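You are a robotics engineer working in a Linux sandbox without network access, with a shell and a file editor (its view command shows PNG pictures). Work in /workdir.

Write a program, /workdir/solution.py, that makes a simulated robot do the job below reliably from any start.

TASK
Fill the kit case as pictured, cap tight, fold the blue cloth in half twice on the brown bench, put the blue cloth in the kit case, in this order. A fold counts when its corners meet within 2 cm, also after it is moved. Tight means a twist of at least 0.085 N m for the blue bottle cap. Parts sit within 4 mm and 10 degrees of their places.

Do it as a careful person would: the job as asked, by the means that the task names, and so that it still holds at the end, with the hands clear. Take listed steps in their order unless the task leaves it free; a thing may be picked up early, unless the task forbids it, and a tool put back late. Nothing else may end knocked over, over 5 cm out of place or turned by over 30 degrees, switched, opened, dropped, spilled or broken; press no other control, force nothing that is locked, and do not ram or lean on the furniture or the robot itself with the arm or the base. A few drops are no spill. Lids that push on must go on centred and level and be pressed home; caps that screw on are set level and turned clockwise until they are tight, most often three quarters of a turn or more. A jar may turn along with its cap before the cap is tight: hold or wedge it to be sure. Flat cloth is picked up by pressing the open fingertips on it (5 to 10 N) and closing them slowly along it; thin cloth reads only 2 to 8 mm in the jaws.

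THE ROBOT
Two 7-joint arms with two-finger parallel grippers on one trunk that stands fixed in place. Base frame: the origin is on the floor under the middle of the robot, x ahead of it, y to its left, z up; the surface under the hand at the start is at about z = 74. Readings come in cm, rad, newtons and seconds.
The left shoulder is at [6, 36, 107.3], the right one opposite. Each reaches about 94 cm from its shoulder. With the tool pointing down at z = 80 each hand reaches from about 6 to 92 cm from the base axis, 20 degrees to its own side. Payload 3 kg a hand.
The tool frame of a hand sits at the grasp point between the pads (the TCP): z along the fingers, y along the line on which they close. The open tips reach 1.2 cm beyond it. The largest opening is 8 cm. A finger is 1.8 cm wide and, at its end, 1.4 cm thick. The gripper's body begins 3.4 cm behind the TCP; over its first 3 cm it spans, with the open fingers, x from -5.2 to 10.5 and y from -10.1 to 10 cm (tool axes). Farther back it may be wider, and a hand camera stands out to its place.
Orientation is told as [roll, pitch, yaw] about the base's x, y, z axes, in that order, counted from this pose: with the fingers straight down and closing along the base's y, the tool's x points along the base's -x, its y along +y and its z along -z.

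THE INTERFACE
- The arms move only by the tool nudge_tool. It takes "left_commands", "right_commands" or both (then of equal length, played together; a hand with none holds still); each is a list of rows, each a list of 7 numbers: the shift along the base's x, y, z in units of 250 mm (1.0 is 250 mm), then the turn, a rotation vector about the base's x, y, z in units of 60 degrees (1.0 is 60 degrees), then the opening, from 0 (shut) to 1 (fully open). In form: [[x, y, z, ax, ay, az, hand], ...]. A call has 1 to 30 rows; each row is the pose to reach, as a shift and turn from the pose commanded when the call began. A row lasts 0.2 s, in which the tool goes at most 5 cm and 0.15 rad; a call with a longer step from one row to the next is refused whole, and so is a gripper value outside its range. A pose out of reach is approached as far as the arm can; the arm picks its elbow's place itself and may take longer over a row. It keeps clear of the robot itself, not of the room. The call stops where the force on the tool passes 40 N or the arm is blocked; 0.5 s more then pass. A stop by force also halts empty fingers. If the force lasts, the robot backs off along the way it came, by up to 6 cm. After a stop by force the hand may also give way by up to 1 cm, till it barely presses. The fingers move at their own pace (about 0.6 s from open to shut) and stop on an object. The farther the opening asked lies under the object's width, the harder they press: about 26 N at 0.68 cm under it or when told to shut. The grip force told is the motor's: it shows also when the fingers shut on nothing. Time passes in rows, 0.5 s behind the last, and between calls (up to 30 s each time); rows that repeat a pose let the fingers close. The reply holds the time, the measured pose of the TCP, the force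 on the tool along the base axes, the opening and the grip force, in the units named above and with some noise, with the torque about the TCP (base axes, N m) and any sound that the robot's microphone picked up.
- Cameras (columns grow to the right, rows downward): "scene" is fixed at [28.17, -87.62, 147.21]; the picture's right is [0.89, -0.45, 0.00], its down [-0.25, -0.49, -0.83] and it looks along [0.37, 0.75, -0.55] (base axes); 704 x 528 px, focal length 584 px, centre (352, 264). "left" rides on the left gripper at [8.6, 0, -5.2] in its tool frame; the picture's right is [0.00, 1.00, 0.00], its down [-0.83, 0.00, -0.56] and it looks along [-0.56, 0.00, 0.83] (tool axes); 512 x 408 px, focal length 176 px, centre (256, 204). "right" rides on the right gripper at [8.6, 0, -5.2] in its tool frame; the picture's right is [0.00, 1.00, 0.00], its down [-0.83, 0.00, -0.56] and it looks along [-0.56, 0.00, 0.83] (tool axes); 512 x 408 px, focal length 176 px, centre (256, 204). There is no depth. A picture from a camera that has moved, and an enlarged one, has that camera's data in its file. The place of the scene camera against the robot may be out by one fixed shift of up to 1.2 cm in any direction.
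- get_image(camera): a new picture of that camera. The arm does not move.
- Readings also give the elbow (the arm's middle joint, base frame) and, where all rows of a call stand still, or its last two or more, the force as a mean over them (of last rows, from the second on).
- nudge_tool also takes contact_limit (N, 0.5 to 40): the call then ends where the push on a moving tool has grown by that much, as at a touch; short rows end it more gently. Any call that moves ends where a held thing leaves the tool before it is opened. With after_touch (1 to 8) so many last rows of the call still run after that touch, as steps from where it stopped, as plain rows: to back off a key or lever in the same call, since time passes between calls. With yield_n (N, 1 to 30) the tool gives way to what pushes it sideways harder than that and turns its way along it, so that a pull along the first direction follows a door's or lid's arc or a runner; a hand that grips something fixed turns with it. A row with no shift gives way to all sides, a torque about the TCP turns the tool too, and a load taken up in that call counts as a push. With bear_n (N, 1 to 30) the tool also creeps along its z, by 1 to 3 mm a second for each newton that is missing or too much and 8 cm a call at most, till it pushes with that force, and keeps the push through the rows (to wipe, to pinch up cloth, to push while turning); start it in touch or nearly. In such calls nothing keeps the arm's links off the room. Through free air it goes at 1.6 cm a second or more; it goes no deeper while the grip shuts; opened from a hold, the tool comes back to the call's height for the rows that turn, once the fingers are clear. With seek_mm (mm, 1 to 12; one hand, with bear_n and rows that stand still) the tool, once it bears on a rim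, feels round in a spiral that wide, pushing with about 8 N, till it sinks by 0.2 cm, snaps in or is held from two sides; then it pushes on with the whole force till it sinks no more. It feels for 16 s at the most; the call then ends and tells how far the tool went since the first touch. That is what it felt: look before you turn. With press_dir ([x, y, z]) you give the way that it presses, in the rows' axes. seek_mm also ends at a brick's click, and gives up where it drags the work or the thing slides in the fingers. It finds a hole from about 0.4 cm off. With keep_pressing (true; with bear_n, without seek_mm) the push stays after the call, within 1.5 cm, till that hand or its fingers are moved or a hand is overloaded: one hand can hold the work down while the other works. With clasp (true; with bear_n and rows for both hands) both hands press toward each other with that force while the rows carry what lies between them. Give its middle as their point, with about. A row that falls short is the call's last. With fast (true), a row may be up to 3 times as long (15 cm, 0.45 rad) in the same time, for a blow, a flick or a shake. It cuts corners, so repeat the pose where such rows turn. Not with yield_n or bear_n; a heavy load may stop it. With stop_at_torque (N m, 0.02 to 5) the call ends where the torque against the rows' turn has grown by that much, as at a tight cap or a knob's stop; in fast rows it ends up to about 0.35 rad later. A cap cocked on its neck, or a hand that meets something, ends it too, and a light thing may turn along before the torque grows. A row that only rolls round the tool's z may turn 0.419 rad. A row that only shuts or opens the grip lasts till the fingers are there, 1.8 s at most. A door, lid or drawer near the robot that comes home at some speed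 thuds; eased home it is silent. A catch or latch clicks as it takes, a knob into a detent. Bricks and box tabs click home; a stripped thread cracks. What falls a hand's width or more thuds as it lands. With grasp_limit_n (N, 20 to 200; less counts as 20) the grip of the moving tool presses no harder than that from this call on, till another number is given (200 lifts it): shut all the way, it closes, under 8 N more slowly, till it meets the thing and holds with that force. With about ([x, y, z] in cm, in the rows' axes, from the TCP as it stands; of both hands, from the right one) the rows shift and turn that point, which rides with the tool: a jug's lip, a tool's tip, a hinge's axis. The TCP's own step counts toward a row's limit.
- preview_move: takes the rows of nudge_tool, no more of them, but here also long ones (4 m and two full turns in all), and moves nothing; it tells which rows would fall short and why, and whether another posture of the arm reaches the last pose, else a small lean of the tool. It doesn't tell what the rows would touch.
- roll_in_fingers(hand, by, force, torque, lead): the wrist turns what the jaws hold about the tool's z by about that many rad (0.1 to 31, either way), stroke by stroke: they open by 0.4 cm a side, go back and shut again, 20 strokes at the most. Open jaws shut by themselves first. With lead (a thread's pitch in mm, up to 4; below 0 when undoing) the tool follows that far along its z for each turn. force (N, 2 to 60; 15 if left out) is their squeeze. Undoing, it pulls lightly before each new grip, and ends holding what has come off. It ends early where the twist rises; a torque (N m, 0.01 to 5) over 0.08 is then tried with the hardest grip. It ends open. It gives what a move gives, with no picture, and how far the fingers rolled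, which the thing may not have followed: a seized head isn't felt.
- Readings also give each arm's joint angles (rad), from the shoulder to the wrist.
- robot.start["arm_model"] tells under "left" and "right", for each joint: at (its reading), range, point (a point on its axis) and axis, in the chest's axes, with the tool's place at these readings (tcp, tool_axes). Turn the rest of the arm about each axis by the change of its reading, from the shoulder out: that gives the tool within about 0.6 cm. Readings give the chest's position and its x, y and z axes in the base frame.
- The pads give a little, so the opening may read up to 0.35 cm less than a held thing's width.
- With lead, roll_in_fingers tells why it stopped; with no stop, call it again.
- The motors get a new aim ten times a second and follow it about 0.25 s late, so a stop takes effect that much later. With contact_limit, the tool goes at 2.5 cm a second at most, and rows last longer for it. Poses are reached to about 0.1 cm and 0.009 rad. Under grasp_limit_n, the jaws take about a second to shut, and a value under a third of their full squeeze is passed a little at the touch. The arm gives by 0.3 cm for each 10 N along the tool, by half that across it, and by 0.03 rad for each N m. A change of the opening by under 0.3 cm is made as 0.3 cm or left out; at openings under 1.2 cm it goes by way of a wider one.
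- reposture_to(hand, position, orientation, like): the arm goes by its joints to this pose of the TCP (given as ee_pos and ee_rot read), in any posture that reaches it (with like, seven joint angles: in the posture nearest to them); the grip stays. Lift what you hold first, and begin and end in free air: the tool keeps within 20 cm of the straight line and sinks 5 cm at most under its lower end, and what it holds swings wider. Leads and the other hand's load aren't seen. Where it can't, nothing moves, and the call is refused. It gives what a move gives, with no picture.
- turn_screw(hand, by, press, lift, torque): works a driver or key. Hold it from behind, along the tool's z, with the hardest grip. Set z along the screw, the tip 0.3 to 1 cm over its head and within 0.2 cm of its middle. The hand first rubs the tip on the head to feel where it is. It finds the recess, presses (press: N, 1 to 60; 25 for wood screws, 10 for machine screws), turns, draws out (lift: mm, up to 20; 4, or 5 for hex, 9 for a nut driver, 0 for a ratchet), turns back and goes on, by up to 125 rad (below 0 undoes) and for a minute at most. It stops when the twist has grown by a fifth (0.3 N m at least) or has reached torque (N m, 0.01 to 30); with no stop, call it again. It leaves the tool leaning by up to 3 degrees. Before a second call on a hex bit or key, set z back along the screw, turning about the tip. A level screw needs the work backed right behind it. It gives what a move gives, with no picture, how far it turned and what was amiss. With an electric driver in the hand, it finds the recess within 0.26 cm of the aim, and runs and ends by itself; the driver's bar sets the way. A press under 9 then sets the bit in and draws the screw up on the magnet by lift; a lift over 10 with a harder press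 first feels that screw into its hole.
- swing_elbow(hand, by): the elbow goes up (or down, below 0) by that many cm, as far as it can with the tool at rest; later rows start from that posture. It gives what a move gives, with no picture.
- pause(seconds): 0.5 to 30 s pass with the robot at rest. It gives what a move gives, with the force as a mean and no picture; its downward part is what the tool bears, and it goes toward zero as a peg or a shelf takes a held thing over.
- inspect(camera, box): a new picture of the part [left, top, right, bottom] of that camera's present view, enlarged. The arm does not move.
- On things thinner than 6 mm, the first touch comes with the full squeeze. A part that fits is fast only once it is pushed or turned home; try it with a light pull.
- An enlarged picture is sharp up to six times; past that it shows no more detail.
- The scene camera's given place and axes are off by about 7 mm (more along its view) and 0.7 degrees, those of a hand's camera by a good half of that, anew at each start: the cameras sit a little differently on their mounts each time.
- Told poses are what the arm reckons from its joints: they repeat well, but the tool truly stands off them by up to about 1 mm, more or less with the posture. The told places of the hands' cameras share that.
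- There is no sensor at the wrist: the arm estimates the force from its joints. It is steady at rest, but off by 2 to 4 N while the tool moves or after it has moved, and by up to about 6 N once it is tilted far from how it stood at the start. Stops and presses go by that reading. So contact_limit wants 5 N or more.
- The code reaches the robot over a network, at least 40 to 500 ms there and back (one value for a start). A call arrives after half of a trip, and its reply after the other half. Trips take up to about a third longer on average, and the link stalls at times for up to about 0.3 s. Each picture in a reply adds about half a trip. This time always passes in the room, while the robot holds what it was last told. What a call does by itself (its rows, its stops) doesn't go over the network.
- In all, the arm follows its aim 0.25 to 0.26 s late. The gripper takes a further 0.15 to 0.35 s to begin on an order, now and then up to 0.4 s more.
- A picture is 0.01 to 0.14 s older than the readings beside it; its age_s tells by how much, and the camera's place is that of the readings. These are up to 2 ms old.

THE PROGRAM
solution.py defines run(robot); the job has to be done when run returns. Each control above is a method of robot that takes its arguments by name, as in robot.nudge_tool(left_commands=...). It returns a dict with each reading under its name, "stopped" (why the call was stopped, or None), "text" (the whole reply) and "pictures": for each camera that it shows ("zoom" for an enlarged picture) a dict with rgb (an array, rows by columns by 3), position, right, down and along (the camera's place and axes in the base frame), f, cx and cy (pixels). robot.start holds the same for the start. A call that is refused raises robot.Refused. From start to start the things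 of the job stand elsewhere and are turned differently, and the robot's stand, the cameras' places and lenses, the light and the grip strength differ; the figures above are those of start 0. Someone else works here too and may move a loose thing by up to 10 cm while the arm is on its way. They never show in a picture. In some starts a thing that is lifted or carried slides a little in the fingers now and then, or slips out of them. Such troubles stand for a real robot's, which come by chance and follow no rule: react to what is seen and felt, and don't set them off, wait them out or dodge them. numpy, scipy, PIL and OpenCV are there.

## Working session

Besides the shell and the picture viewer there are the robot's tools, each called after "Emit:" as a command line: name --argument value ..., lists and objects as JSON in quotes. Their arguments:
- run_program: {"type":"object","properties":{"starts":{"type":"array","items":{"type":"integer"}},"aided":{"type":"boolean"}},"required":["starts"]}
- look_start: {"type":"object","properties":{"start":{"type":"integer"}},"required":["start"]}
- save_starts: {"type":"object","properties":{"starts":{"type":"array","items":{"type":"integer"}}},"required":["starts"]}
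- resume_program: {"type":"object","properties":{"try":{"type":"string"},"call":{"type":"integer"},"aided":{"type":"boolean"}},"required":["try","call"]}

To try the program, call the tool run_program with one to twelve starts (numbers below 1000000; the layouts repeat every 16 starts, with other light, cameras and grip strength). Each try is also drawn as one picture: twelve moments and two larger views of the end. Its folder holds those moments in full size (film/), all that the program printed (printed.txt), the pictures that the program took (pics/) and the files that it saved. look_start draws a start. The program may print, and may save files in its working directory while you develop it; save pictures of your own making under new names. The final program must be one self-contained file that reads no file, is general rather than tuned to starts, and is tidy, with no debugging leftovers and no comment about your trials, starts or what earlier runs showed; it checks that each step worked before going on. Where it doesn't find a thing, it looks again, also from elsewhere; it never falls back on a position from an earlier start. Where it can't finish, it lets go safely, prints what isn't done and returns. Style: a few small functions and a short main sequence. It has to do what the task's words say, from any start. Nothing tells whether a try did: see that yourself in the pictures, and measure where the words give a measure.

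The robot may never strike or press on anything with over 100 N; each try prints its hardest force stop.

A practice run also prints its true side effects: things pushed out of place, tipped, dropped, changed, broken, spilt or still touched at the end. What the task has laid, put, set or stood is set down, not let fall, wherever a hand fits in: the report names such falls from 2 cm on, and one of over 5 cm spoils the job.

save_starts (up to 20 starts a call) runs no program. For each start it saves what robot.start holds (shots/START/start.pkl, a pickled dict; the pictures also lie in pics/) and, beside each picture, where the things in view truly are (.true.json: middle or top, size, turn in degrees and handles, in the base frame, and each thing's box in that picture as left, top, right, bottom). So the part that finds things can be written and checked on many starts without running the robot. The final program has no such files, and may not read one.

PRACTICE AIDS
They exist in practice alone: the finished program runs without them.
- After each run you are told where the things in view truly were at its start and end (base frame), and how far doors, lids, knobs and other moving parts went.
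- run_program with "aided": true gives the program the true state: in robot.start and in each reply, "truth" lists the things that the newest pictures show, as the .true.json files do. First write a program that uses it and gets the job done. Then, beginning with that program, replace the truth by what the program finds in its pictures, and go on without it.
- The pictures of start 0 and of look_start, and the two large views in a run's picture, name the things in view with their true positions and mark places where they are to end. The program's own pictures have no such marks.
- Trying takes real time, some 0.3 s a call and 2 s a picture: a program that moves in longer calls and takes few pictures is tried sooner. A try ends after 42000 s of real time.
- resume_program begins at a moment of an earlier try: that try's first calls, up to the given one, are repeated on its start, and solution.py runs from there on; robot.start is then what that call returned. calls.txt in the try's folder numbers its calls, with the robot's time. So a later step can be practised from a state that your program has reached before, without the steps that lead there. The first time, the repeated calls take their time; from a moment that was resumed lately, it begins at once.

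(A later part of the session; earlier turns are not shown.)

```bash
cd /workdir && sed -n 1,430p solution.py
```

```text
"""Fill the care kit case, fold the blue cloth twice and lay it in the case.

Lengths are in cm and angles in degrees, in the base frame, unless a name says otherwise.
"""
from collections import namedtuple
from contextlib import suppress
from itertools import product

import cv2
import numpy as np
from scipy.optimize import least_squares
from scipy.spatial.distance import cdist
from scipy.spatial.transform import Rotation

X, Y, Z = np.eye(3)
SIDE = {"left": 1, "right": -1}
BENCH, FLOOR, RIM = 74.0, 74.4, 77.0  # heights of the bench top and of the case's floor and rim
TIP = 1.2                             # fingertips beyond the tool point
HOVER = 89.0                          # tool height for close looks and for travel


class Failed(Exception):
    """A step could not be done."""


class Slipped(Failed):
    """A step went wrong in a way that a new attempt can mend."""


# ---------------------------------------------------------------- geometry

def unit(v):
    return v / np.linalg.norm(v)


def at(p, z):
    return np.array([p[0], p[1], z], float)


def gap(p, q):
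    return np.hypot(p[0] - q[0], p[1] - q[1])


def way(angle):
    return np.array([np.cos(np.radians(angle)), np.sin(np.radians(angle)), 0.0])


def bearing(v):
    return np.degrees(np.arctan2(v[1], v[0]))


def spin(axis, angle):
    return Rotation.from_rotvec(np.radians(angle) * axis)


def facing(yaw):
    """Fingers straight down, the camera looking along way(yaw), the jaws closing across it."""
    return spin(Z, yaw) * spin(Y, 180)


def pitch(direction, angle):
    """The turn that tips what is upright toward this direction."""
    return spin(np.cross(Z, direction), angle)


def shoulder(hand):
    return np.array([6.0, 36.0 * SIDE[hand], 0.0])


def azimuth(hand, p):
    return bearing(p - shoulder(hand))


def within_reach(hand, p):
    """The nearest point that is neither too near the shoulder nor too far from it."""
    away = at(p, 0) - shoulder(hand)
    return at(shoulder(hand) + unit(away) * np.clip(np.linalg.norm(away), 32, 82), p[2])


def lathe(*rings):
    """Points on a round body, given as (height, radius) pairs."""
    return np.array([z * Z + r * way(a) for z, r in rings for a in range(0, 360, 10)])


def block(dx, dy, low, high):
    return np.array([(x, y, z) for x in (-dx, dx) for y in (-dy, dy) for z in (low, high)])


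# grip: height of the tool point over the foot; shape: the piece of the thing that has the colour.
Thing = namedtuple("Thing", "width height grip colour shape")
THINGS = {
    "bottle": Thing(3.4, 7.2, 4.4, "white", lathe((4.65, 1.78), (5.05, 1.75), (7.25, 0.92))),
    "cap": Thing(2.45, 1.6, 1.45, "navy", lathe((0.0, 1.21), (1.55, 1.26))),
    "pot": Thing(3.9, 4.3, 4.05, "red", lathe((0.1, 1.99), (3.7, 2.0), (4.3, 1.8))),
    "lid": Thing(4.0, 1.0, 1.4, "white", lathe((0.15, 2.06), (1.02, 2.07))),
    "brush": Thing(1.25, 9.4, 6.5, "black", lathe((7.05, 0.59), (8.7, 0.74), (9.25, 0.58))),
    "foam": Thing(6.0, 2.8, None, "slate", block(2.95, 10.28, 0.4, 2.8)),
}
# Colours along the axis, as (colour, heights), that tell which way a fallen part points.
TAILS = {"bottle": (("white", (0.4, 0.8)), ("blue", (1.8, 2.5, 3.2, 3.9))),
         "brush": (("orange", (0.6, 1.5, 2.5, 3.5, 4.5, 5.2)),)}
# Half circles that show from the side: (height, radius, 0 for the near half or 180 for the far one, colour within).
EDGES = {"bottle": ((0.1, 1.7, 0, "white"), (1.77, 1.72, 0, "blue"), (4.55, 1.72, 0, "white")),
         "cap": ((0.03, 1.22, 0, "navy"), (1.62, 1.22, 180, "navy")),
         "pot": ((0.05, 1.95, 0, "red"), (3.55, 1.95, 0, "red"), (4.37, 1.7, 0, "red"), (4.33, 1.75, 180, "red")),
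         "lid": ((0.0, 2.0, 0, "white"), (1.03, 2.0, 180, "white")),
         "brush": ((0.0, 0.5, 0, "orange"), (6.0, 0.57, 0, "black"), (7.2, 0.6, 0, "black"), (9.4, 0.55, 180, "black"))}


# ---------------------------------------------------------------- seeing

RAYS = np.array([way(a)[:2] for a in range(0, 360, 15)]).T


def neutral(rgb):
    """What grey looks like to this camera: the gripper's body if it shows, else as reckoned from the bench's brown."""
    body = np.log(np.median(rgb[-20:-4, 150:360], (0, 1)) + 2)
    tones = np.log(cv2.blur(np.float32(rgb[:255, 96:416]), (5, 5)) + 2).reshape(-1, 3)
    tones = tones[(tones @ (1, 0, -1) > 0.2) & (abs(tones @ (1, -2, 1) + 0.05) < 0.13)]
    warm = tones @ (1, 0, -1)
    reckoned = np.median(tones[abs(warm - np.percentile(warm, 75)) < 0.08], 0) + (0.28, 0.51, 0.76) if len(warm) > 999 else body
    return np.exp(body if np.ptp(body - reckoned) < 0.06 else reckoned)


class View:
    """One picture with its camera; colours are taken relative to grey."""

    def __init__(self, picture, grey, mount):
        self.f, self.centre = picture["f"], np.array([picture["cx"], picture["cy"]])
        self.told = np.array(picture["position"]), np.array([picture[k] for k in ("right", "down", "along")])
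        self.remount(mount)
        rgb = (cv2.GaussianBlur(np.float32(picture["rgb"]), (0, 0), 0.9) + 2) / grey
        red, green, blue = np.moveaxis(np.log(rgb), 2, 0)
        self.warm, self.purple = red - blue, red + blue - 2 * green
        self.brown = (self.warm > 0.3) & (abs(self.purple) < 0.13)
        self.light = rgb[..., 1] / (np.median(rgb[self.brown, 1]) if self.brown.mean() > 0.05 else 0.55)
        self.tone = np.log(self.light) + 0.5j * self.warm
        self.masks = self.classify()

    def remount(self, mount):
        """Apply a correction (shift, then turn in degrees) given in the camera's own axes."""
        self.eye = self.told[0] + mount[:3] @ self.told[1]
        self.axes = Rotation.from_rotvec(np.radians(mount[3:])).as_matrix() @ self.told[1]

    def pixel(self, points):
        local = (points - self.eye) @ self.axes.T
        return self.centre + self.f * local[..., :2] / np.maximum(local[..., 2:], 1e-3)

    def point(self, pixels, z):
        ray = (pixels - self.centre) / self.f @ self.axes[:2] + self.axes[2]
        return self.eye + ray * (z - self.eye[2]) / np.minimum(ray[..., 2:], -1e-3)

    def sample(self, layer, points):
        """The layer's values at these points; nan outside the picture."""
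        u, v = np.moveaxis(np.floor(self.pixel(points)).astype(int), -1, 0)
        inside = (u >= 0) & (v >= 0) & (u < layer.shape[1]) & (v < layer.shape[0])
        return np.where(inside, layer[v * inside, u * inside], np.nan)

    def span(self, radius):
        """The odd number of pixels across a disc of this radius on the bench."""
        return 3 + 2 * int(radius * self.f / (self.eye[2] - BENCH))

    def classify(self):
        warm, purple, light = self.warm, self.purple, self.light
        white, wide = (warm > -0.2) & (warm < 0.27) & (light > 0.9) & (purple < 0.07), (self.span(4),) * 2
        return {"white": white,
                "white on cream": white & ((warm + 0.014) * cv2.blur(1.0 * white, wide) < cv2.blur(warm * white, wide)),
                "black": (warm > -0.3) & (warm < 0.22) & (light < 1.15),
                "slate": (warm > -0.25) & (warm + 0.2 * light < 0.21),
                "navy": (warm < -0.05) & (purple > 0.04) & (light < 1.1),
                "blue": (warm < -0.15) & (purple > -0.3),
                "pale": (warm > -0.25) & (warm < np.where(light > 1.4, 0.45, 0.25)),
                "wood": warm > 0.35,
                "orange": (warm > 0.64) & (purple < 0.15),
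                "red": (warm > 0.05) & ((purple > 0.22) | (purple > 0.07) & (light > 1.3))}

    def outlines(self, colour):
        """The convex outline of each patch of this colour, as evenly spaced pixels."""
        disc = cv2.getStructuringElement(cv2.MORPH_ELLIPSE, (self.span(0.3 if colour == "slate" else 0.1),) * 2)
        mask = np.uint8(self.masks[colour])
        mask = cv2.morphologyEx(mask, cv2.MORPH_CLOSE if colour == "red" else cv2.MORPH_OPEN, disc)
        for contour in cv2.findContours(mask, cv2.RETR_LIST, cv2.CHAIN_APPROX_SIMPLE)[0]:
            if cv2.contourArea(contour, oriented=True) < -15:
                hull = cv2.convexHull(contour)[:, 0] + 0.5
                run = np.cumsum(np.linalg.norm(hull - np.roll(hull, 1, 0), axis=1))
                even = np.linspace(0, run[-1], 80, endpoint=False)
                yield np.stack([np.interp(even, run, c, period=run[-1]) for c in hull.T], 1)

    def grain(self, points):
        """The size of a pixel at these points, in cm."""
        return (points.mean(0) - self.eye) @ self.axes[2] / self.f

    def excess(self, outline, points):
        """How far the outline reaches beyond the points' silhouette, in each direction."""
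        return ((outline @ RAYS).max(0) - (self.pixel(points) @ RAYS).max(0)) * self.grain(points)

    def misfit(self, outline, points):
        """How far each point of the outline lies outside the points' silhouette."""
        pixels = self.pixel(points)
        hull = pixels[cv2.convexHull(np.float32(pixels), returnPoints=False)[:, 0]]
        normals = (np.roll(hull, -1, 0) - hull) @ [[0, -1], [1, 0]]
        normals /= np.linalg.norm(normals, axis=1, keepdims=True) + 1e-12
        return (outline @ normals.T - (hull * normals).sum(1)).max(1) * self.grain(points)


# place: the middle of the foot, on the surface; yaw: for a lying part, the way from its foot to its top.
Sighting = namedtuple("Sighting", "error place yaw lying view outline")


def posed(points, place, yaw, lying=False):
    if lying:
        points = spin(Y, 90).apply(points) + points[:, 0].max() * Z
    return spin(Z, yaw).apply(points) + place


def fit(view, name, outline, level=BENCH, heading=None):
    """The pose that best explains the outline: upright, or lying along the heading."""
    shape, lying, yaw = THINGS[name].shape, heading is not None, heading or 0
    middle = posed(shape, level * Z, yaw, lying).mean(0)
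    flat = view.point(outline, middle[2])
    start = at((flat.min(0) + flat.max(0)) / 2 - middle, level)
    if abs(view.excess(outline, posed(shape, start, yaw, lying)).mean()) > 0.15 * THINGS[name].width + 0.2:
        return None
    best = least_squares(lambda p: np.r_[view.misfit(outline, posed(shape, at(p, level), yaw + p[2], lying)),
                                         p[2] * (1 if name in TAILS else 0.002)], at(start, 0), loss="soft_l1", f_scale=0.05)
    return Sighting(np.percentile(abs(best.fun), 70), at(best.x, level), yaw + best.x[2], lying, view, outline)


def headings(view, name, outline, level):
    """The ways in which a fallen part with this outline may point."""
    if name not in TAILS:
        return range(0, 360, 60)
    shape, ways = THINGS[name].shape, np.array([way(a) for a in range(0, 360, 2)])
    head = view.point(outline.mean(0), level + shape[:, 0].max())
    votes = np.mean([np.mean([view.sample(view.masks[colour], head + (z - shape[:, 2].mean()) * ways) == 1 for z in heights], 0)
                     for colour, heights in TAILS[name]], 0)
    return [bearing(ways[votes > 0.7].sum(0))] if votes.max() > 0.7 else []


def plausible(name, seen):
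    """Does the outline fit, has it bench or cloth around it, and is a blue label there only on the bottle?"""
    view, thing = seen.view, THINGS[name]
    distance = np.linalg.norm(seen.place - view.eye)
    if seen.error > 0.06 + 0.004 * distance + 0.04 * thing.shape[:, 1].max() or distance > 65:
        return False
    middle = seen.outline.mean(0)
    if name == "brush" and view.sample(view.masks["black"], view.point(middle, BENCH)) != 1:
        return False
    if name == "foam" or (name in TAILS if seen.lying else thing.colour == "white" and seen.place[2] == FLOOR):
        return True
    if seen.place[2] > BENCH and name not in TAILS:
        return seen.error < 0.04 + 0.002 * distance
    label = view.sample(view.masks["blue"], seen.place + lathe((2, 1.6), (3, 1.6))) == 1
    spokes = seen.outline - middle
    ring = view.point(seen.outline + spokes * (0.1 + 2.5 / np.linalg.norm(spokes, axis=1, keepdims=True)), BENCH)
    ground = view.sample(view.brown | (view.warm < -0.3) & (view.purple < 0.12), ring) == 1
    return ground.mean() > 0.45 and label.mean() > 0.1 if name == "bottle" else ground.mean() > 0.7


def sightings(view, name, level=BENCH):
    """For each patch that may be the thing, its likeliest pose."""
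    colour = THINGS[name].colour
    for outline in view.outlines("white on cream" if colour == "white" and level == FLOOR else colour):
        fits = [fit(view, name, outline, level)]
        if name in TAILS or name != "foam" and not (fits[0] and fits[0].error < 0.04):
            fits += [fit(view, name, outline, level, heading) for heading in headings(view, name, outline, level)]
        fits = [seen for seen in fits if seen and plausible(name, seen)]
        if fits:
            yield min(fits, key=lambda seen: seen.error + 0.03 * seen.lying)


def upside_down(name, seen):
    """Upright, the cap and the lid show a plain top and the pot shows its pale polish."""
    view, thing = seen.view, THINGS[name]
    rings = [np.median(view.sample(view.light, seen.place + lathe((thing.height, k * thing.width)))) for k in (0.1, 0.3, 0.4, 0.45)]
    return not seen.lying and name not in TAILS and (min(rings) > 0.75 * max(rings)) == (name == "pot")


def spot(view, name, near=None, level=BENCH):
    """The best sighting of the thing in this view, or None."""
    return min(sightings(view, name, level), default=None,
               key=lambda seen: seen.error + (0 if near is None else 0.02 * gap(seen.place, near)))


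def lattice(a, b):
    return np.array([i * a + j * b for i in range(-6, 7) for j in range(-6, 7)])


def match(view, edges, pivot, offsets, tilts=(0,)):
    """Of these offsets of a body's foot from the pivot, and tilts about it toward the camera, where its edges show best."""
    toward, scores = bearing(view.eye - pivot), np.zeros((len(tilts), len(offsets)))
    for score, tilt in zip(scores, tilts):
        turn = pitch(way(toward), tilt)
        for height, radius, side, colour in edges:
            spokes = turn.apply([way(toward + side + a) for a in range(-72, 73, 8)])
            arcs = pivot + turn.apply(offsets + height * Z)[:, None] + radius * spokes
            step = sum(np.sign(d) * view.sample(view.tone, arcs + d * spokes) for d in (-0.1, -0.06, -0.02, 0.02, 0.06, 0.1)) / 3
            within, beyond = (view.sample(view.masks[colour], arcs + d * spokes) == 1 if colour else 1 for d in (-0.2, 0.2))
            score += (np.nan_to_num(np.tanh(2 * abs(step))) * (0.3 + 0.7 * within) + 0.3 * (within > beyond)).mean(1) / len(edges)
        score -= min(abs(tilt), 15) / 300
    i, j = np.unravel_index(scores.argmax(), scores.shape)
    return offsets[j], tilts[i], scores.max()


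def see_seat(view, edges, place):
    """Where the upright thing with these edges stands near the place, and how clearly it shows."""
    for step in (0.08, 0.015):
        offset, _, score = match(view, edges, place, lattice(step * X, step * Y))
        place = place + offset
    return place, score


def see_held(view, name, grip, foot):
    """Where the foot of the held part is, and how far the part has swung in the fingers toward the camera."""
    toward, edges, most = unit(at(view.eye - grip, 0)), EDGES[name], 10 if name == "brush" else 45
    offset, tilt, _ = match(view, edges, grip, foot - grip - np.outer(np.arange(-0.5, 3.5, 0.08), Z), range(-most, most + 1))
    offset, tilt, score = match(view, edges, grip, offset + lattice(0.02 * Z, 0.025 * np.cross(Z, toward)), tilt + np.linspace(-2, 2, 13))
    if score < 0.2:
        return foot, None
    seen = grip + pitch(toward, tilt).apply(offset)
    return view.point(view.pixel(seen), foot[2]) if abs(seen[2] - foot[2]) < 0.3 else seen, tilt


def solve_mount(name, seen):
    """The camera correction that makes several sightings of one thing agree, and what misfit is left."""
    def residuals(p):
        mount, place, yaw, stretch, blur = p[:6], at(p[6:8], BENCH), p[8], p[9:11], p[11]
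        points = posed(THINGS[name].shape * (1 + at(stretch, 0)), place, yaw)
        for s in seen:
            s.view.remount(mount)
        misfits = [s.view.misfit(s.outline, points) + blur * s.view.grain(points) for s in seen]
        return np.r_[np.concatenate(misfits), 0.08 * mount, yaw / 100, 2 * stretch]
    start = np.r_[np.zeros(6), seen[0].place[:2], seen[0].yaw, np.zeros(3)]
    best = least_squares(residuals, start, loss="soft_l1", f_scale=0.03)
    return best.x[:6], np.percentile(abs(best.fun), 85)


# ---------------------------------------------------------------- the robot

LENS, LENS_AXES = (8.6, 0, -5.2), np.array([(0, 1, 0), (-0.83, 0, -0.56), (-0.56, 0, 0.83)])  # hand camera, in tool axes


class Rig:
    """Moves the hands to poses in the base frame and takes pictures with their cameras."""

    def __init__(self, robot):
        self.robot, self.state = robot, robot.start
        self.aim = {hand: (*self.pose(hand), 8.0) for hand in SIDE}
        self.sounds = ""
        self.mount = {hand: np.zeros(6) for hand in SIDE}
        self.grey = {hand: neutral(robot.start["pictures"][hand]["rgb"]) for hand in SIDE}

    def pose(self, hand):
        turn = Rotation.from_euler("xyz", self.state[hand + "_ee_rot"]) * facing(0)
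        return np.array(self.state[hand + "_ee_pos"]), turn

    def yaw(self, hand):
        """The hand's yaw, within the turn that its wrist has."""
        least = azimuth(hand, self.aim[hand][0]) - 135
        return least + (bearing(self.aim[hand][1].apply(Y)) - 90 - least) % 360

    def width(self, hand):
        return self.state[hand + "_width"]

    def sync(self, hand):
        """Take the measured pose as the commanded one; true while the hand presses on nothing."""
        self.aim[hand] = (*self.pose(hand), self.aim[hand][2])

    def move(self, paths, step=4.5, turn=0.14, rows=1, hold=0, **options):
        """Lead each hand through its (position, rotation, opening) points; None keeps a value. Tells of a stop."""
        tracks = {hand: [self.aim[hand]] for hand in paths}
        for points in zip(*paths.values()):
            legs = [(t[-1], [a if b is None else b for a, b in zip(t[-1], point)])
                    for t, point in zip(tracks.values(), points)]
            count = int(np.ceil(max(max(rows, np.linalg.norm(b[0] - a[0]) / step, (b[1] * a[1].inv()).magnitude() / turn)
                                    for a, b in legs)))
            for track, (a, b) in zip(tracks.values(), legs):
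                swing = (b[1] * a[1].inv()).as_rotvec()
                track += [(a[0] + k * (b[0] - a[0]), Rotation.from_rotvec(k * swing) * a[1], a[2] + k * (b[2] - a[2]))
                          for k in np.arange(1, count + 1) / count]
        tracks = {hand: track[1:] + track[-1:] * hold for hand, track in tracks.items()}
        for first in range(0, max(map(len, tracks.values())), 30):
            stopped = self.play({hand: track[first:first + 30] for hand, track in tracks.items()}, options)
            if stopped:
                return stopped
        return ""

    def play(self, tracks, options):
        commands = {}
        for hand, track in tracks.items():
            origin, turned, _ = self.aim[hand]
            commands[hand + "_commands"] = [
                np.r_[(p - origin) / 25, (r * turned.inv()).as_rotvec() * 3 / np.pi, np.clip(o / 8, 0, 1)].tolist()
                for p, r, o in track]
            self.aim[hand] = track[-1]
        self.state = self.robot.nudge_tool(**commands, **options)
        self.sounds += "".join(line for line in self.state["text"].splitlines() if line.startswith("heard"))
        short = "out of reach" in self.state["text"] and any(np.linalg.norm(self.pose(h)[0] - self.aim[h][0]) > 0.7 for h in tracks)
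        if self.state["stopped"] or "out of reach" in self.state["text"]:
            for hand in tracks:
                self.sync(hand)
        return self.state["stopped"] or ("out of reach" if short else "")

    def go(self, hand, position=None, rotation=None, opening=None, **options):
        return self.move({hand: [(position, rotation, opening)]}, **options)

    def travel(self, hand, position, yaw, opening=None):
        """Through free air: up first, then across, then down."""
        self.sync(hand)
        start = self.aim[hand][0]
        high = max(start[2], position[2])
        self.move({hand: [(at(start, max(start[2], min(high, HOVER))), None, None),
                          (within_reach(hand, at((start + position) / 2, high)), facing((self.yaw(hand) + yaw) / 2), None),
                          (at(position, max(position[2], min(high, HOVER + 4))), facing(yaw), opening),
                          (position, None, None)]}, step=3.5)

    def settle(self, hand, position, rotation):
        """Take out what the last move left of the way to this pose."""
        for _ in range(4):
            self.sync(hand)
            error = self.aim[hand][0] - position + 4 * (self.aim[hand][1].apply(Z) - rotation.apply(Z))
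            if np.linalg.norm(error) < 0.035 or self.go(hand, position, rotation, step=1):
                break

    def withdraw(self):
        """Open the fingers a little and lift both hands clear."""
        for hand in SIDE:
            self.sync(hand)
            position = self.aim[hand][0]
            if position[2] < HOVER:
```

```bash
cd /workdir && sed -n 430,860p solution.py
```

```text
            if position[2] < HOVER:
                self.go(hand, opening=min(8, self.width(hand) + 1.5))
                self.go(hand, at(position, HOVER), step=2)

    def wandered(self, hand):
        return abs(self.state[hand + "_joint angles"][2]) > 0.5

    def choose(self, hand):
        """Leave the bench to this hand."""
        for each in SIDE:
            if each != hand or self.wandered(each):
                self.park(each)

    def park(self, hand):
        """Take the hand out of the other's way, and bring its elbow back up if it has wandered."""
        rest = at(shoulder(hand) + 38 * X + 23 * SIDE[hand] * Y, 100)
        if gap(rest, self.aim[hand][0]) > 1:
            self.travel(hand, rest, 0, 8)
        if self.wandered(hand):
            turn = np.radians(azimuth(hand, rest))
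            with suppress(self.robot.Refused):
                self.state = self.robot.reposture_to(hand=hand, position=rest.tolist(), orientation=[0, 0, 0],
                                                     like=[turn, -0.2, 0, 2.5, 0, 0.85, turn])
            self.sync(hand)

    def look(self, hand, target=None, half=7.0):
        """An enlarged picture: around the target, or else of all that lies short of the fingers."""
        box = [96, 0, 416, 255]
        if target is not None:
            position, rotation = self.pose(hand)
            ray = LENS_AXES @ (rotation.inv().apply(target - position) - LENS) - self.mount[hand][:3]
            u, v, w = self.robot.start["pictures"][hand]["f"] * at(ray, half) / max(ray[2], 5)
            w = np.clip(w, 43, 255)
            u, v = np.clip(256 + u, w, 512 - w), np.clip(204 + v, 0.797 * w, 408 - 0.797 * w)
            box = [int(u - w), int(v - 0.797 * w), int(u + w), int(v + 0.797 * w)]
        return View(self.robot.inspect(camera=hand, box=box)["pictures"]["zoom"], self.grey[hand], self.mount[hand])

    def calibrate(self, hand, name, place, stations):
        """Find how the hand's camera really sits by looking at one thing from stations (yaw, ahead, height)."""
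        seen = []
        for yaw, ahead, z in stations:
            yaw = max(yaw, azimuth(hand, place) - 100)
            self.travel(hand, within_reach(hand, at(place + ahead * way(yaw), z)), yaw, 8)
            seen.append(spot(self.look(hand, None if name == "foam" else place + 2 * Z), name, place))
        seen = [s for s in seen if s and not s.lying]
        mount, misfit = solve_mount(name, seen) if len(seen) > 2 else (None, np.inf)
        if misfit < 0.15:
            self.mount[hand] = mount
        return misfit < 0.15 and len(seen) > 3


# ---------------------------------------------------------------- finding the parts

PARTS = ("bottle", "cap", "pot", "lid", "brush")
HOLES = {"bottle": (6.5, 1.83), "pot": (-0.5, 2.0), "brush": (-7.0, 0.59)}  # place along the foam strip, radius
# Of each packed part: its hole, and a ring (height over the case's floor, radius) on which a colour then shows.
PACKED = {"bottle": ("bottle", (7.2, 0.3), "white"), "cap": ("bottle", (7.4, 0.3), "blue"), "pot": ("pot", (4.3, 1.7), "red"),
          "lid": ("pot", (4.3, 1.7), "white"), "brush": ("brush", (3.0, 0.3), "wood")}
REACH = 76.0      # from the shoulder, with the fingers down
GIVE = 0.035      # of the arm along the tool, for each newton
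LOW = 1.68        # least height of a slanting tool over the bench
MOUTHS = {"bottle": (4.49, 1.72, 0, "white"), "pot": (4.37, 1.7, 0, None)}  # the clearest edge of each in its hole
FEELERS = sorted(((0.07 * i, 0.09 * j) for i in range(-6, 7) for j in (0, 1, -1) if not j or abs(i) < 3),
                 key=lambda feeler: np.hypot(feeler[0], 2.5 * feeler[1]))


def clearance(name):
    """So high a part is carried that it drags on nothing, however far it slides in the fingers."""
    return max(THINGS[name].height - THINGS[name].grip + TIP + 0.4, 1.9)


def box_gap(points, centre, yaw, back, front, half):
    """Signed distances from a rectangle that stands at centre and is turned by yaw."""
    along, across = (points - centre) @ way(yaw), (points - centre) @ way(yaw + 90)
    out = np.array([np.maximum(-back - along, along - front), abs(across) - half])
    return np.linalg.norm(np.maximum(out, 0), axis=0) + np.minimum(out.max(0), 0)


class Bench:
    """What has been seen on the bench."""

    def __init__(self, rig):
        self.rig = rig
        self.foam = None                 # latest sighting of the case's foam strip
        self.loose = dict.fromkeys(PARTS)  # places of the parts that are not yet in the case
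        self.stand = None                # place of the brush's block
        self.blocked = []                # (place, yaw) with which the hand met something
        self.tall = np.empty((0, 3))     # points covered by the leaflet and other big pale things
        self.bare = np.empty((0, 3))     # points with bare bench all around

    def find_case(self):
        for x, y in ((46, -32), (62, -32), (32, -32), (46, -12), (46, -50), (54, -25)):
            self.rig.travel("right", at((x, y), 104), 0, 8)
            self.foam = spot(self.rig.look("right"), "foam")
            if self.foam:
                return
        raise Failed("the kit case is not in sight")

    def measure_case(self):
        """Look at the foam strip from straight above."""
        self.rig.choose("right")
        for _ in range(4):
            before = self.foam
            self.rig.travel("right", at(before.place + 8 * way(before.yaw), 92), before.yaw, 8)
            self.foam = spot(self.rig.look("right"), "foam", before.place)
            if not self.foam:
                self.find_case()
            elif gap(self.foam.place, before.place) < 1:
                return
        raise Failed("the holes in the case cannot be made out")

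    def hole(self, name):
        """The middle of the part's hole, on the case's floor."""
        return at(self.foam.place + HOLES[name][0] * way(self.foam.yaw + 90), FLOOR)

    def packed(self):
        return {name: self.hole(name) for name in HOLES if name not in self.loose}

    def level(self, name, place):
        """The height of what a loose part rests on at this place: the foam, the case's floor, its block or the bench."""
        for back, height in ((3, BENCH + THINGS["foam"].height), (23.7, FLOOR)):
            if box_gap(place, self.foam.place, self.foam.yaw, back, 3, 10.3) < 0:
                return height
        return BENCH + 0.5 * (name == "brush" and self.stand is not None and gap(place, self.stand) < 2)

    def shows_packed(self, name):
        (hole, ring, colour), view = PACKED[name], self.foam.view
        return np.mean(view.sample(view.masks[colour], self.hole(hole) + lathe(ring)) == 1) > 0.6

    def survey(self, hand, x, y):
        """Look down from a point given relative to the foam strip, and note what is there."""
        self.rig.travel(hand, within_reach(hand, at(self.foam.place + (x, y, 0), 104)), 0, 8)
        view, found = self.rig.look(hand), {}
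        for name in self.loose:
            taken = [*found.values(), *self.packed().values()]
            fresh = [s for level in (BENCH, FLOOR, BENCH + THINGS["foam"].height)[:1 + 2 * (y < 20)] for s in sightings(view, name, level)
                     if self.level(None, s.place) == level and all(gap(s.place, p) > 2.5 for p in taken)]
            if fresh:
                found[name] = min(fresh, key=lambda s: s.error).place
        self.loose.update(found)
        if hand == "left":
            grid = np.stack(np.meshgrid(np.arange(15, 100.0), np.arange(-10, 70.0), BENCH, indexing="ij"), -1)[:, :, 0]
            off_case = box_gap(grid, self.foam.place, self.foam.yaw, 28, 8, 16) > 0
            pale = cv2.medianBlur(np.uint8(off_case & (view.sample(view.masks["pale"], grid) == 1)), 5)
            brown = np.uint8(view.sample(view.brown, grid) == 1)
            self.tall = np.r_[self.tall, grid[cv2.morphologyEx(pale, cv2.MORPH_OPEN, np.ones((9, 9))) > 0]]
            self.bare = np.r_[self.bare, grid[cv2.erode(brown, np.ones((7, 7)), borderValue=0) > 0]]
        return found

    def search(self, name):
        for hand, x, y in (("left", -12, 58), ("left", 6, 58), ("left", -19, 42), ("left", -5, 36), ("left", -3, 72),
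                           ("left", 14, 48), ("right", -14, 28), ("right", -12, 0), ("right", 2, 14), ("right", 2, -12)):
            self.rig.choose(hand)
            if name in self.survey(hand, x, y):
                return self.loose[name]
        raise Failed(f"the {name} is not in sight")

    def obstacles(self, name):
        """(points, radius, height) of everything but the named part."""
        things = [(p, THINGS[k].width / 2, THINGS[k].height + 0.5) for k, p in {**self.loose, **self.packed()}.items()
                  if k != name and p is not None]
        case = posed(np.array([(x, y, 0.0) for x in np.linspace(-22, 1.5, 9) for y in np.linspace(-9, 9, 7)]),
                     self.foam.place, self.foam.yaw)
        return things + [(self.stand, 3.2, 2.5), (case, 2.3, RIM - BENCH), (self.tall, 0, 30)]

    def room(self, name, place, yaw):
        """The least gap between a hand that holds the part here and the things around."""
        thing, gaps = THINGS[name], [2.5]
        for points, radius, height in self.obstacles(name):
            boxes = [(1.2, 1.2, thing.width / 2 + 3.4)] * (height > thing.grip - 1.5)
            boxes += [(3.5, 3.5, 10.1), (10.5, 0, 3)] * (height > thing.grip + 3)
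            gaps += [np.min(box_gap(points, place, yaw, *box), initial=9) - radius for box in boxes]
        return min(gaps)

    def best_yaw(self, hand, name, place):
        liked = azimuth(hand, place) + 20
        return max(liked + np.arange(-105, 121, 15), key=lambda yaw: self.room(name, place, yaw) - abs(yaw - liked) / 200
                   - 3 * sum(gap(p, place) < 2 and abs(y - yaw) < 20 for p, y in self.blocked))

    def free_place(self, name, hands, margin, reach=REACH):
        """A bare spot that these hands reach, if possible with this margin to things and to the bench's edge."""
        spots = np.unique(self.bare, axis=0)
        if not len(spots):
            raise Failed(f"there is no room to set the {name} down")
        free = [cdist(spots, np.atleast_2d(points)).min(1, initial=99) - radius for points, radius, _ in self.obstacles(name)]
        merit = np.min(free, 0).clip(max=margin) + 0.2 * (spots[:, 0] - spots[:, 0].min()).clip(max=9)
        for hand in hands:
            away = np.linalg.norm((spots - shoulder(hand))[:, :2], axis=1)
            merit -= 5 * (away - reach + 1).clip(0) + (REACH + 29 - reach - away).clip(0) + away / 100
        return spots[merit.argmax()]

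    def route(self, name, start, goal, yaws, free):
        """A way for the carried part's foot, as points and yaws: around other things rather than over them."""
        thing, routes, obstacles = THINGS[name], [], self.obstacles(name)[:-1]
        count, front = 3 + int(gap(start, goal) / 2 + abs(yaws[1] - yaws[0]) / 60), self.foam.place[0] - 24
        yaws, along = np.linspace(*yaws, count), np.linspace(0, 1, count)
        for share, aside in product((0.2, 0.4), (0, 5, -5, 10, -10, 15, -15)):
            points = start + np.outer(along, goal - start)
            points += np.outer(np.interp(along, (0, share, 1), (0, aside, 0)), way(bearing(goal - start) + 90))
            heights = np.full(count, free)
            for (k, point), (others, radius, height) in product(enumerate(points), obstacles):
                for box, need in (((3.5, 3.5, thing.width / 2 + 3), height + (free if height <= 3 else 1.9)),
                                  ((5, 5, 12), height - thing.grip - 2.4), ((12, 0, 5), height - thing.grip - 2.4)):
                    if need > heights[k] and box_gap(others, point, yaws[k], *box).min() < radius:
                        heights[k] = need
            astray = abs(points[:, 0] - points[:, 0].clip(min(front, start[0], goal[0]), max(start[0], goal[0]))).max()
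            brushing = -sum(box_gap(self.tall, point, yaw, 7, 7, 12).min(initial=0) for point, yaw in zip(points, yaws))
            points[:, 2] = [BENCH + (heights - 1.5 * abs(np.arange(count) - k)).max() for k in range(count)]
            routes.append((points[:, 2].sum() + 0.3 * abs(aside) + 50 * astray + 10 * brushing, points))
        return [points for _, points in sorted(routes, key=lambda route: route[0])], yaws

    def locate(self, hand, name):
        """Hover over the part and measure it; gives the sighting and the yaw to take it with, or None."""
        place, yaw = self.loose[name], self.best_yaw(hand, name, self.loose[name])
        middle, swings = place + 0.6 * THINGS[name].height * Z, [0, -70, 70]
        for _ in range(6):
            least = azimuth(hand, place) - 90
            ahead = 3 * way(yaw) * (cdist([place], self.tall).min(initial=99) > 14)
            self.rig.travel(hand, within_reach(hand, at(middle + ahead, HOVER)), np.clip(yaw + swings[0], least, least + 240), 8)
            view = self.rig.look(hand, middle, 12 if swings[0] else 8)
            seen = spot(view, name, place, self.level(name, place))
            if not seen:
                swings.pop(0)
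                if swings:
                    continue
                break
            self.loose[name], place, before = seen.place, seen.place, middle
            middle = place + 0.6 * THINGS[name].height * (way(seen.yaw) if seen.lying else Z)
            yaw = least + (seen.yaw - least) % 180 if seen.lying else self.best_yaw(hand, name, place)
            if gap(middle, before) < 1.5:
                on_cloth = np.mean(view.sample(view.masks["blue"], place + lathe((0, 3))) == 1) > 0.4
                return seen._replace(place=place + 0.15 * on_cloth * Z), yaw
        self.loose[name] = None
        return None


# ---------------------------------------------------------------- handling the parts

def keep(rig, hand, name):
    if not 0.4 * THINGS[name].width < rig.width(hand) < THINGS[name].width + 0.45 or "left the tool" in (rig.state["stopped"] or ""):
        raise Slipped(f"the {name} is not in the fingers")


def lower(rig, hand, z):
    """Go straight down to z or till something is touched; gives the height reached."""
    rig.go(hand, at(rig.aim[hand][0], z), step=0.25, contact_limit=6)
    return rig.pose(hand)[0][2]


def grasp(bench, hand, name, seen, yaw):
    """Shut the fingers on the part; gives its foot relative to the tool, in tool axes."""
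    rig, thing = bench.rig, THINGS[name]
    goal = seen.place + (thing.grip * way(seen.yaw) + max(thing.width / 2, 1.35) * Z if seen.lying else thing.grip * Z)
    rig.travel(hand, within_reach(hand, at(goal, HOVER - 2)), yaw, thing.width + 2)
    if rig.move({hand: [(goal + above * Z, None, None) for above in (clearance(name) + 0.7, 0.2)]}, contact_limit=8):
        bench.blocked.append((seen.place, yaw))
        raise Slipped(f"the hand cannot get at the {name}")
    rig.settle(hand, goal, facing(yaw))
    rig.go(hand, opening=0)
    keep(rig, hand, name)
    position, rotation = rig.pose(hand)
    return rotation.inv().apply(seen.place - position) * (1, 0, 1)


def carry(bench, hand, name, foot, place, yaw, free):
    """Carry the held part, with this much free under it, till its foot is over the place."""
    rig, goal = bench.rig, place - facing(yaw).apply(foot) + free * Z
    start = rig.aim[hand][0]
    routes, yaws = bench.route(name, start, goal, (rig.yaw(hand), yaw), free)
    reached = [gap(p, shoulder(hand)) for p in (start, goal)]
    points = min(routes, key=lambda route: not all(min(32, *reached) - 0.1 < gap(p, shoulder(hand)) < max(REACH, *reached) + 0.1 for p in route))
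    points = points + foot[2] * Z
    lift = [(p, None, 0) for p in (start + 0.4 * Z, at(start, max(points[0, 2], start[2] + 0.4)))]
    stopped = rig.move({hand: lift + [(p, facing(y), 0) for p, y in zip(points[1:], yaws[1:])]}, step=2.6)
    keep(rig, hand, name)
    if "force" in stopped:
        raise Slipped(f"the way of the {name} is blocked")
    rig.settle(hand, goal, facing(yaw))
    keep(rig, hand, name)


def check_hold(rig, hand, name, foot):
    """Look at the held part; gives the picture, the way from the tool to the part's foot, and its tilt if it shows."""
    position, rotation = rig.pose(hand)
    view = rig.look(hand, position - Z, 8)
    seen, tilt = see_held(view, name, position, position + rotation.apply(foot))
    return view, seen - position, tilt


def bear(rig, force):
    """Have the right hand, which is in touch, press down with about this force."""
    rig.go("right", rig.aim["right"][0] + GIVE * (max(rig.state["right_contact_force"][2], 0) - force) * Z, step=0.15)


def unload(rig):
    """Draw back from a press till the right hand barely touches."""
    bear(rig, 0)
    rig.sync("right")


def let_go(rig, hand, name):
    """Open gently, back out along the fingers and rise."""
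    width = THINGS[name].width
    rig.move({hand: [(None, None, width + more) for more in (-0.2, 0.3, 0.8, 1.5, 2)]})
    rig.sync(hand)
    clear = rig.aim[hand][0] - 5 * rig.aim[hand][1].apply(Z)
    rig.move({hand: [(clear, None, None), (at(clear, HOVER), None, None)]}, step=2)


def set_down(bench, hand, name, foot):
    """Stand the held part on a free spot that both hands reach, righting it if it has swung in the fingers."""
    rig, place = bench.rig, bench.free_place(name, SIDE, 8)
    yaw = bench.best_yaw(hand, name, place)
    carry(bench, hand, name, foot, place, yaw, clearance(name))
    _, down, tilt = check_hold(rig, hand, name, foot)
    righting = pitch(way(yaw), np.clip(tilt, -25, 25) if tilt and abs(tilt) > 3.5 and name in HOLES else 0)
    goal = place - righting.apply(down)
    rig.go(hand, goal + 0.8 * Z, righting * facing(yaw), step=1)
    lower(rig, hand, goal[2] - 0.3)
    keep(rig, hand, name)
    let_go(rig, hand, name)
    bench.loose[name] = place


def quarter_turn(rig, hand, name, grip, yaw, toward, rest):
    """Take the part aslant and swing it so that its side toward the yaw (1) or away from it (-1) comes up."""
    first, sweep = 51 if toward > 0 else -32, np.interp(rest, (LOW, 2.4), (83, 90))
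    level, slant, swung = (pitch(way(yaw), angle) * facing(yaw) for angle in (0, first, first - toward * sweep))
    rig.go(hand, opening=THINGS[name].width + 0.8, rows=3, hold=1)
    rig.move({hand: [(rig.aim[hand][0] + 0.2 * Z, level, None), (grip + 0.2 * Z, level, None), (None, slant, None)]}, step=1)
    rig.settle(hand, grip, slant)
    rig.go(hand, opening=0)
    rig.move({hand: [(grip + Z, slant, 0), (at(grip, BENCH + rest + 1.2), level, 0), (None, swung, 0)]}, step=1.5)
    keep(rig, hand, name)
    rig.go(hand, at(grip, BENCH + max(rest - 0.4 * (rest > 3), LOW)), step=0.12, contact_limit=6)


def stand_up(bench, hand, name, seen, yaw):
    """Lay a fallen part in a clear spot and swing it upright, by way of its side if it is upside down."""
    rig, thing = bench.rig, THINGS[name]
    place, below = bench.free_place(name, [hand], 14, reach=64), grasp(bench, hand, name, seen, yaw) * Z
    toward = np.sign(way(yaw) @ way(seen.yaw)) if seen.lying else 1
    yaw, axis = azimuth(hand, place) - 90, max(thing.width / 2, LOW)
    carry(bench, hand, name, below, place, yaw, 2.5)
    lower(rig, hand, BENCH + below[2])
    if not seen.lying:
        high = max(thing.height / 2, LOW)
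        quarter_turn(rig, hand, name, place + high * Z, yaw, 1, max(thing.width / 2 + 0.2, LOW))
        place = place + (high - thing.height + thing.grip) * way(yaw)
    quarter_turn(rig, hand, name, place + axis * Z, yaw, toward, max(thing.grip, LOW))
    let_go(rig, hand, name)
    bench.loose[name] = place


def fetch(bench, name):
    """Get the part upright into the right hand; gives its foot in tool axes."""
    fallen = False
    for _ in range(8):
        place = bench.search(name) if bench.loose[name] is None else bench.loose[name]
        reach = REACH + 4 * (gap(place, shoulder("left")) < 31)
        use_left = gap(place, shoulder("right")) > reach or fallen and 31 < gap(place, shoulder("left")) < REACH - 6
        hand = "left" if use_left else "right"
        bench.rig.choose(hand)
        seen, yaw = bench.locate(hand, name) or (None, None)
        if seen is None:
            continue
        askew = seen.lying or upside_down(name, seen)
        if askew and (use_left or fallen):
            stand_up(bench, hand, name, seen, yaw)
        elif use_left:
            set_down(bench, hand, name, grasp(bench, hand, name, seen, yaw))
        elif not askew and gap(seen.place, shoulder(hand)) < reach + 1:
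            return grasp(bench, hand, name, seen, yaw)
        fallen = askew and not (use_left or fallen)
    raise Failed(f"the {name} could not be picked up")


def seat(bench, name, foot, base, edge, height, depth):
    """Set the held part into or onto the thing with this edge, feeling around at this height till it sinks by depth."""
    rig, yaw = bench.rig, bench.foam.yaw + 90
    carry(bench, "right", name, foot, base + height * Z, yaw, clearance(name))
    for feelers in (FEELERS[:7], FEELERS):
        view, down, tilt = check_hold(rig, "right", name, foot)
        base, clearly = see_seat(view, [edge], base)
        if tilt is None or abs(tilt) > (5 if name in HOLES else 12) or clearly < 0.25:
            break
        middle = base + height * Z - down
        brim = middle[2]
        for along, across in feelers:
            point = middle + along * way(yaw) + across * way(yaw + 90) + 0.5 * Z
            if rig.go("right", point, facing(yaw), contact_limit=8):
                break
            rig.settle("right", point, facing(yaw))
            reached = lower(rig, "right", middle[2] - depth - 0.5)
            keep(rig, "right", name)
            if reached < brim - 0.6 * depth:
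                return True
            brim = np.clip(reached, brim, middle[2] + 0.25)
            rig.go("right", point)
        rig.go("right", rig.aim["right"][0] + 1.5 * Z)
    return False


def insert(bench, name, foot):
    """Stand the bottle, the pot or the brush in its hole."""
    depth = BENCH + THINGS["foam"].height - FLOOR
    return seat(bench, name, foot, bench.hole(name), (depth, HOLES[name][1], 0, None), depth, depth)


def put_on(bench, name, foot, depth):
    """Set the cap on the bottle or the lid on the pot."""
    jar = PACKED[name][0]
    return seat(bench, name, foot, bench.hole(jar), MOUTHS[jar], THINGS[jar].height, depth)


def turn_cap(rig):
    """Turn the cap by one stroke of the wrist, pressing down so that the bottle holds."""
    bear(rig, 22)
    pressed = rig.aim["right"][0]
    rig.move({"right": [(pressed - sunk * Z, facing(yaw), 0) for sunk, yaw in ((0.1, 35), (0.2, -70))]}, turn=0.145)
    keep(rig, "right", "cap")
    unload(rig)


def tight(rig):
    """Does the pressed cap, twice running, resist a short turn with well over the twist asked for?"""
    resisted = 0
    for _ in range(4):
        bear(rig, 25)
        stopped = rig.go("right", None, spin(Z, -8) * rig.aim["right"][1], rows=4, stop_at_torque=0.15)
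        unload(rig)
```

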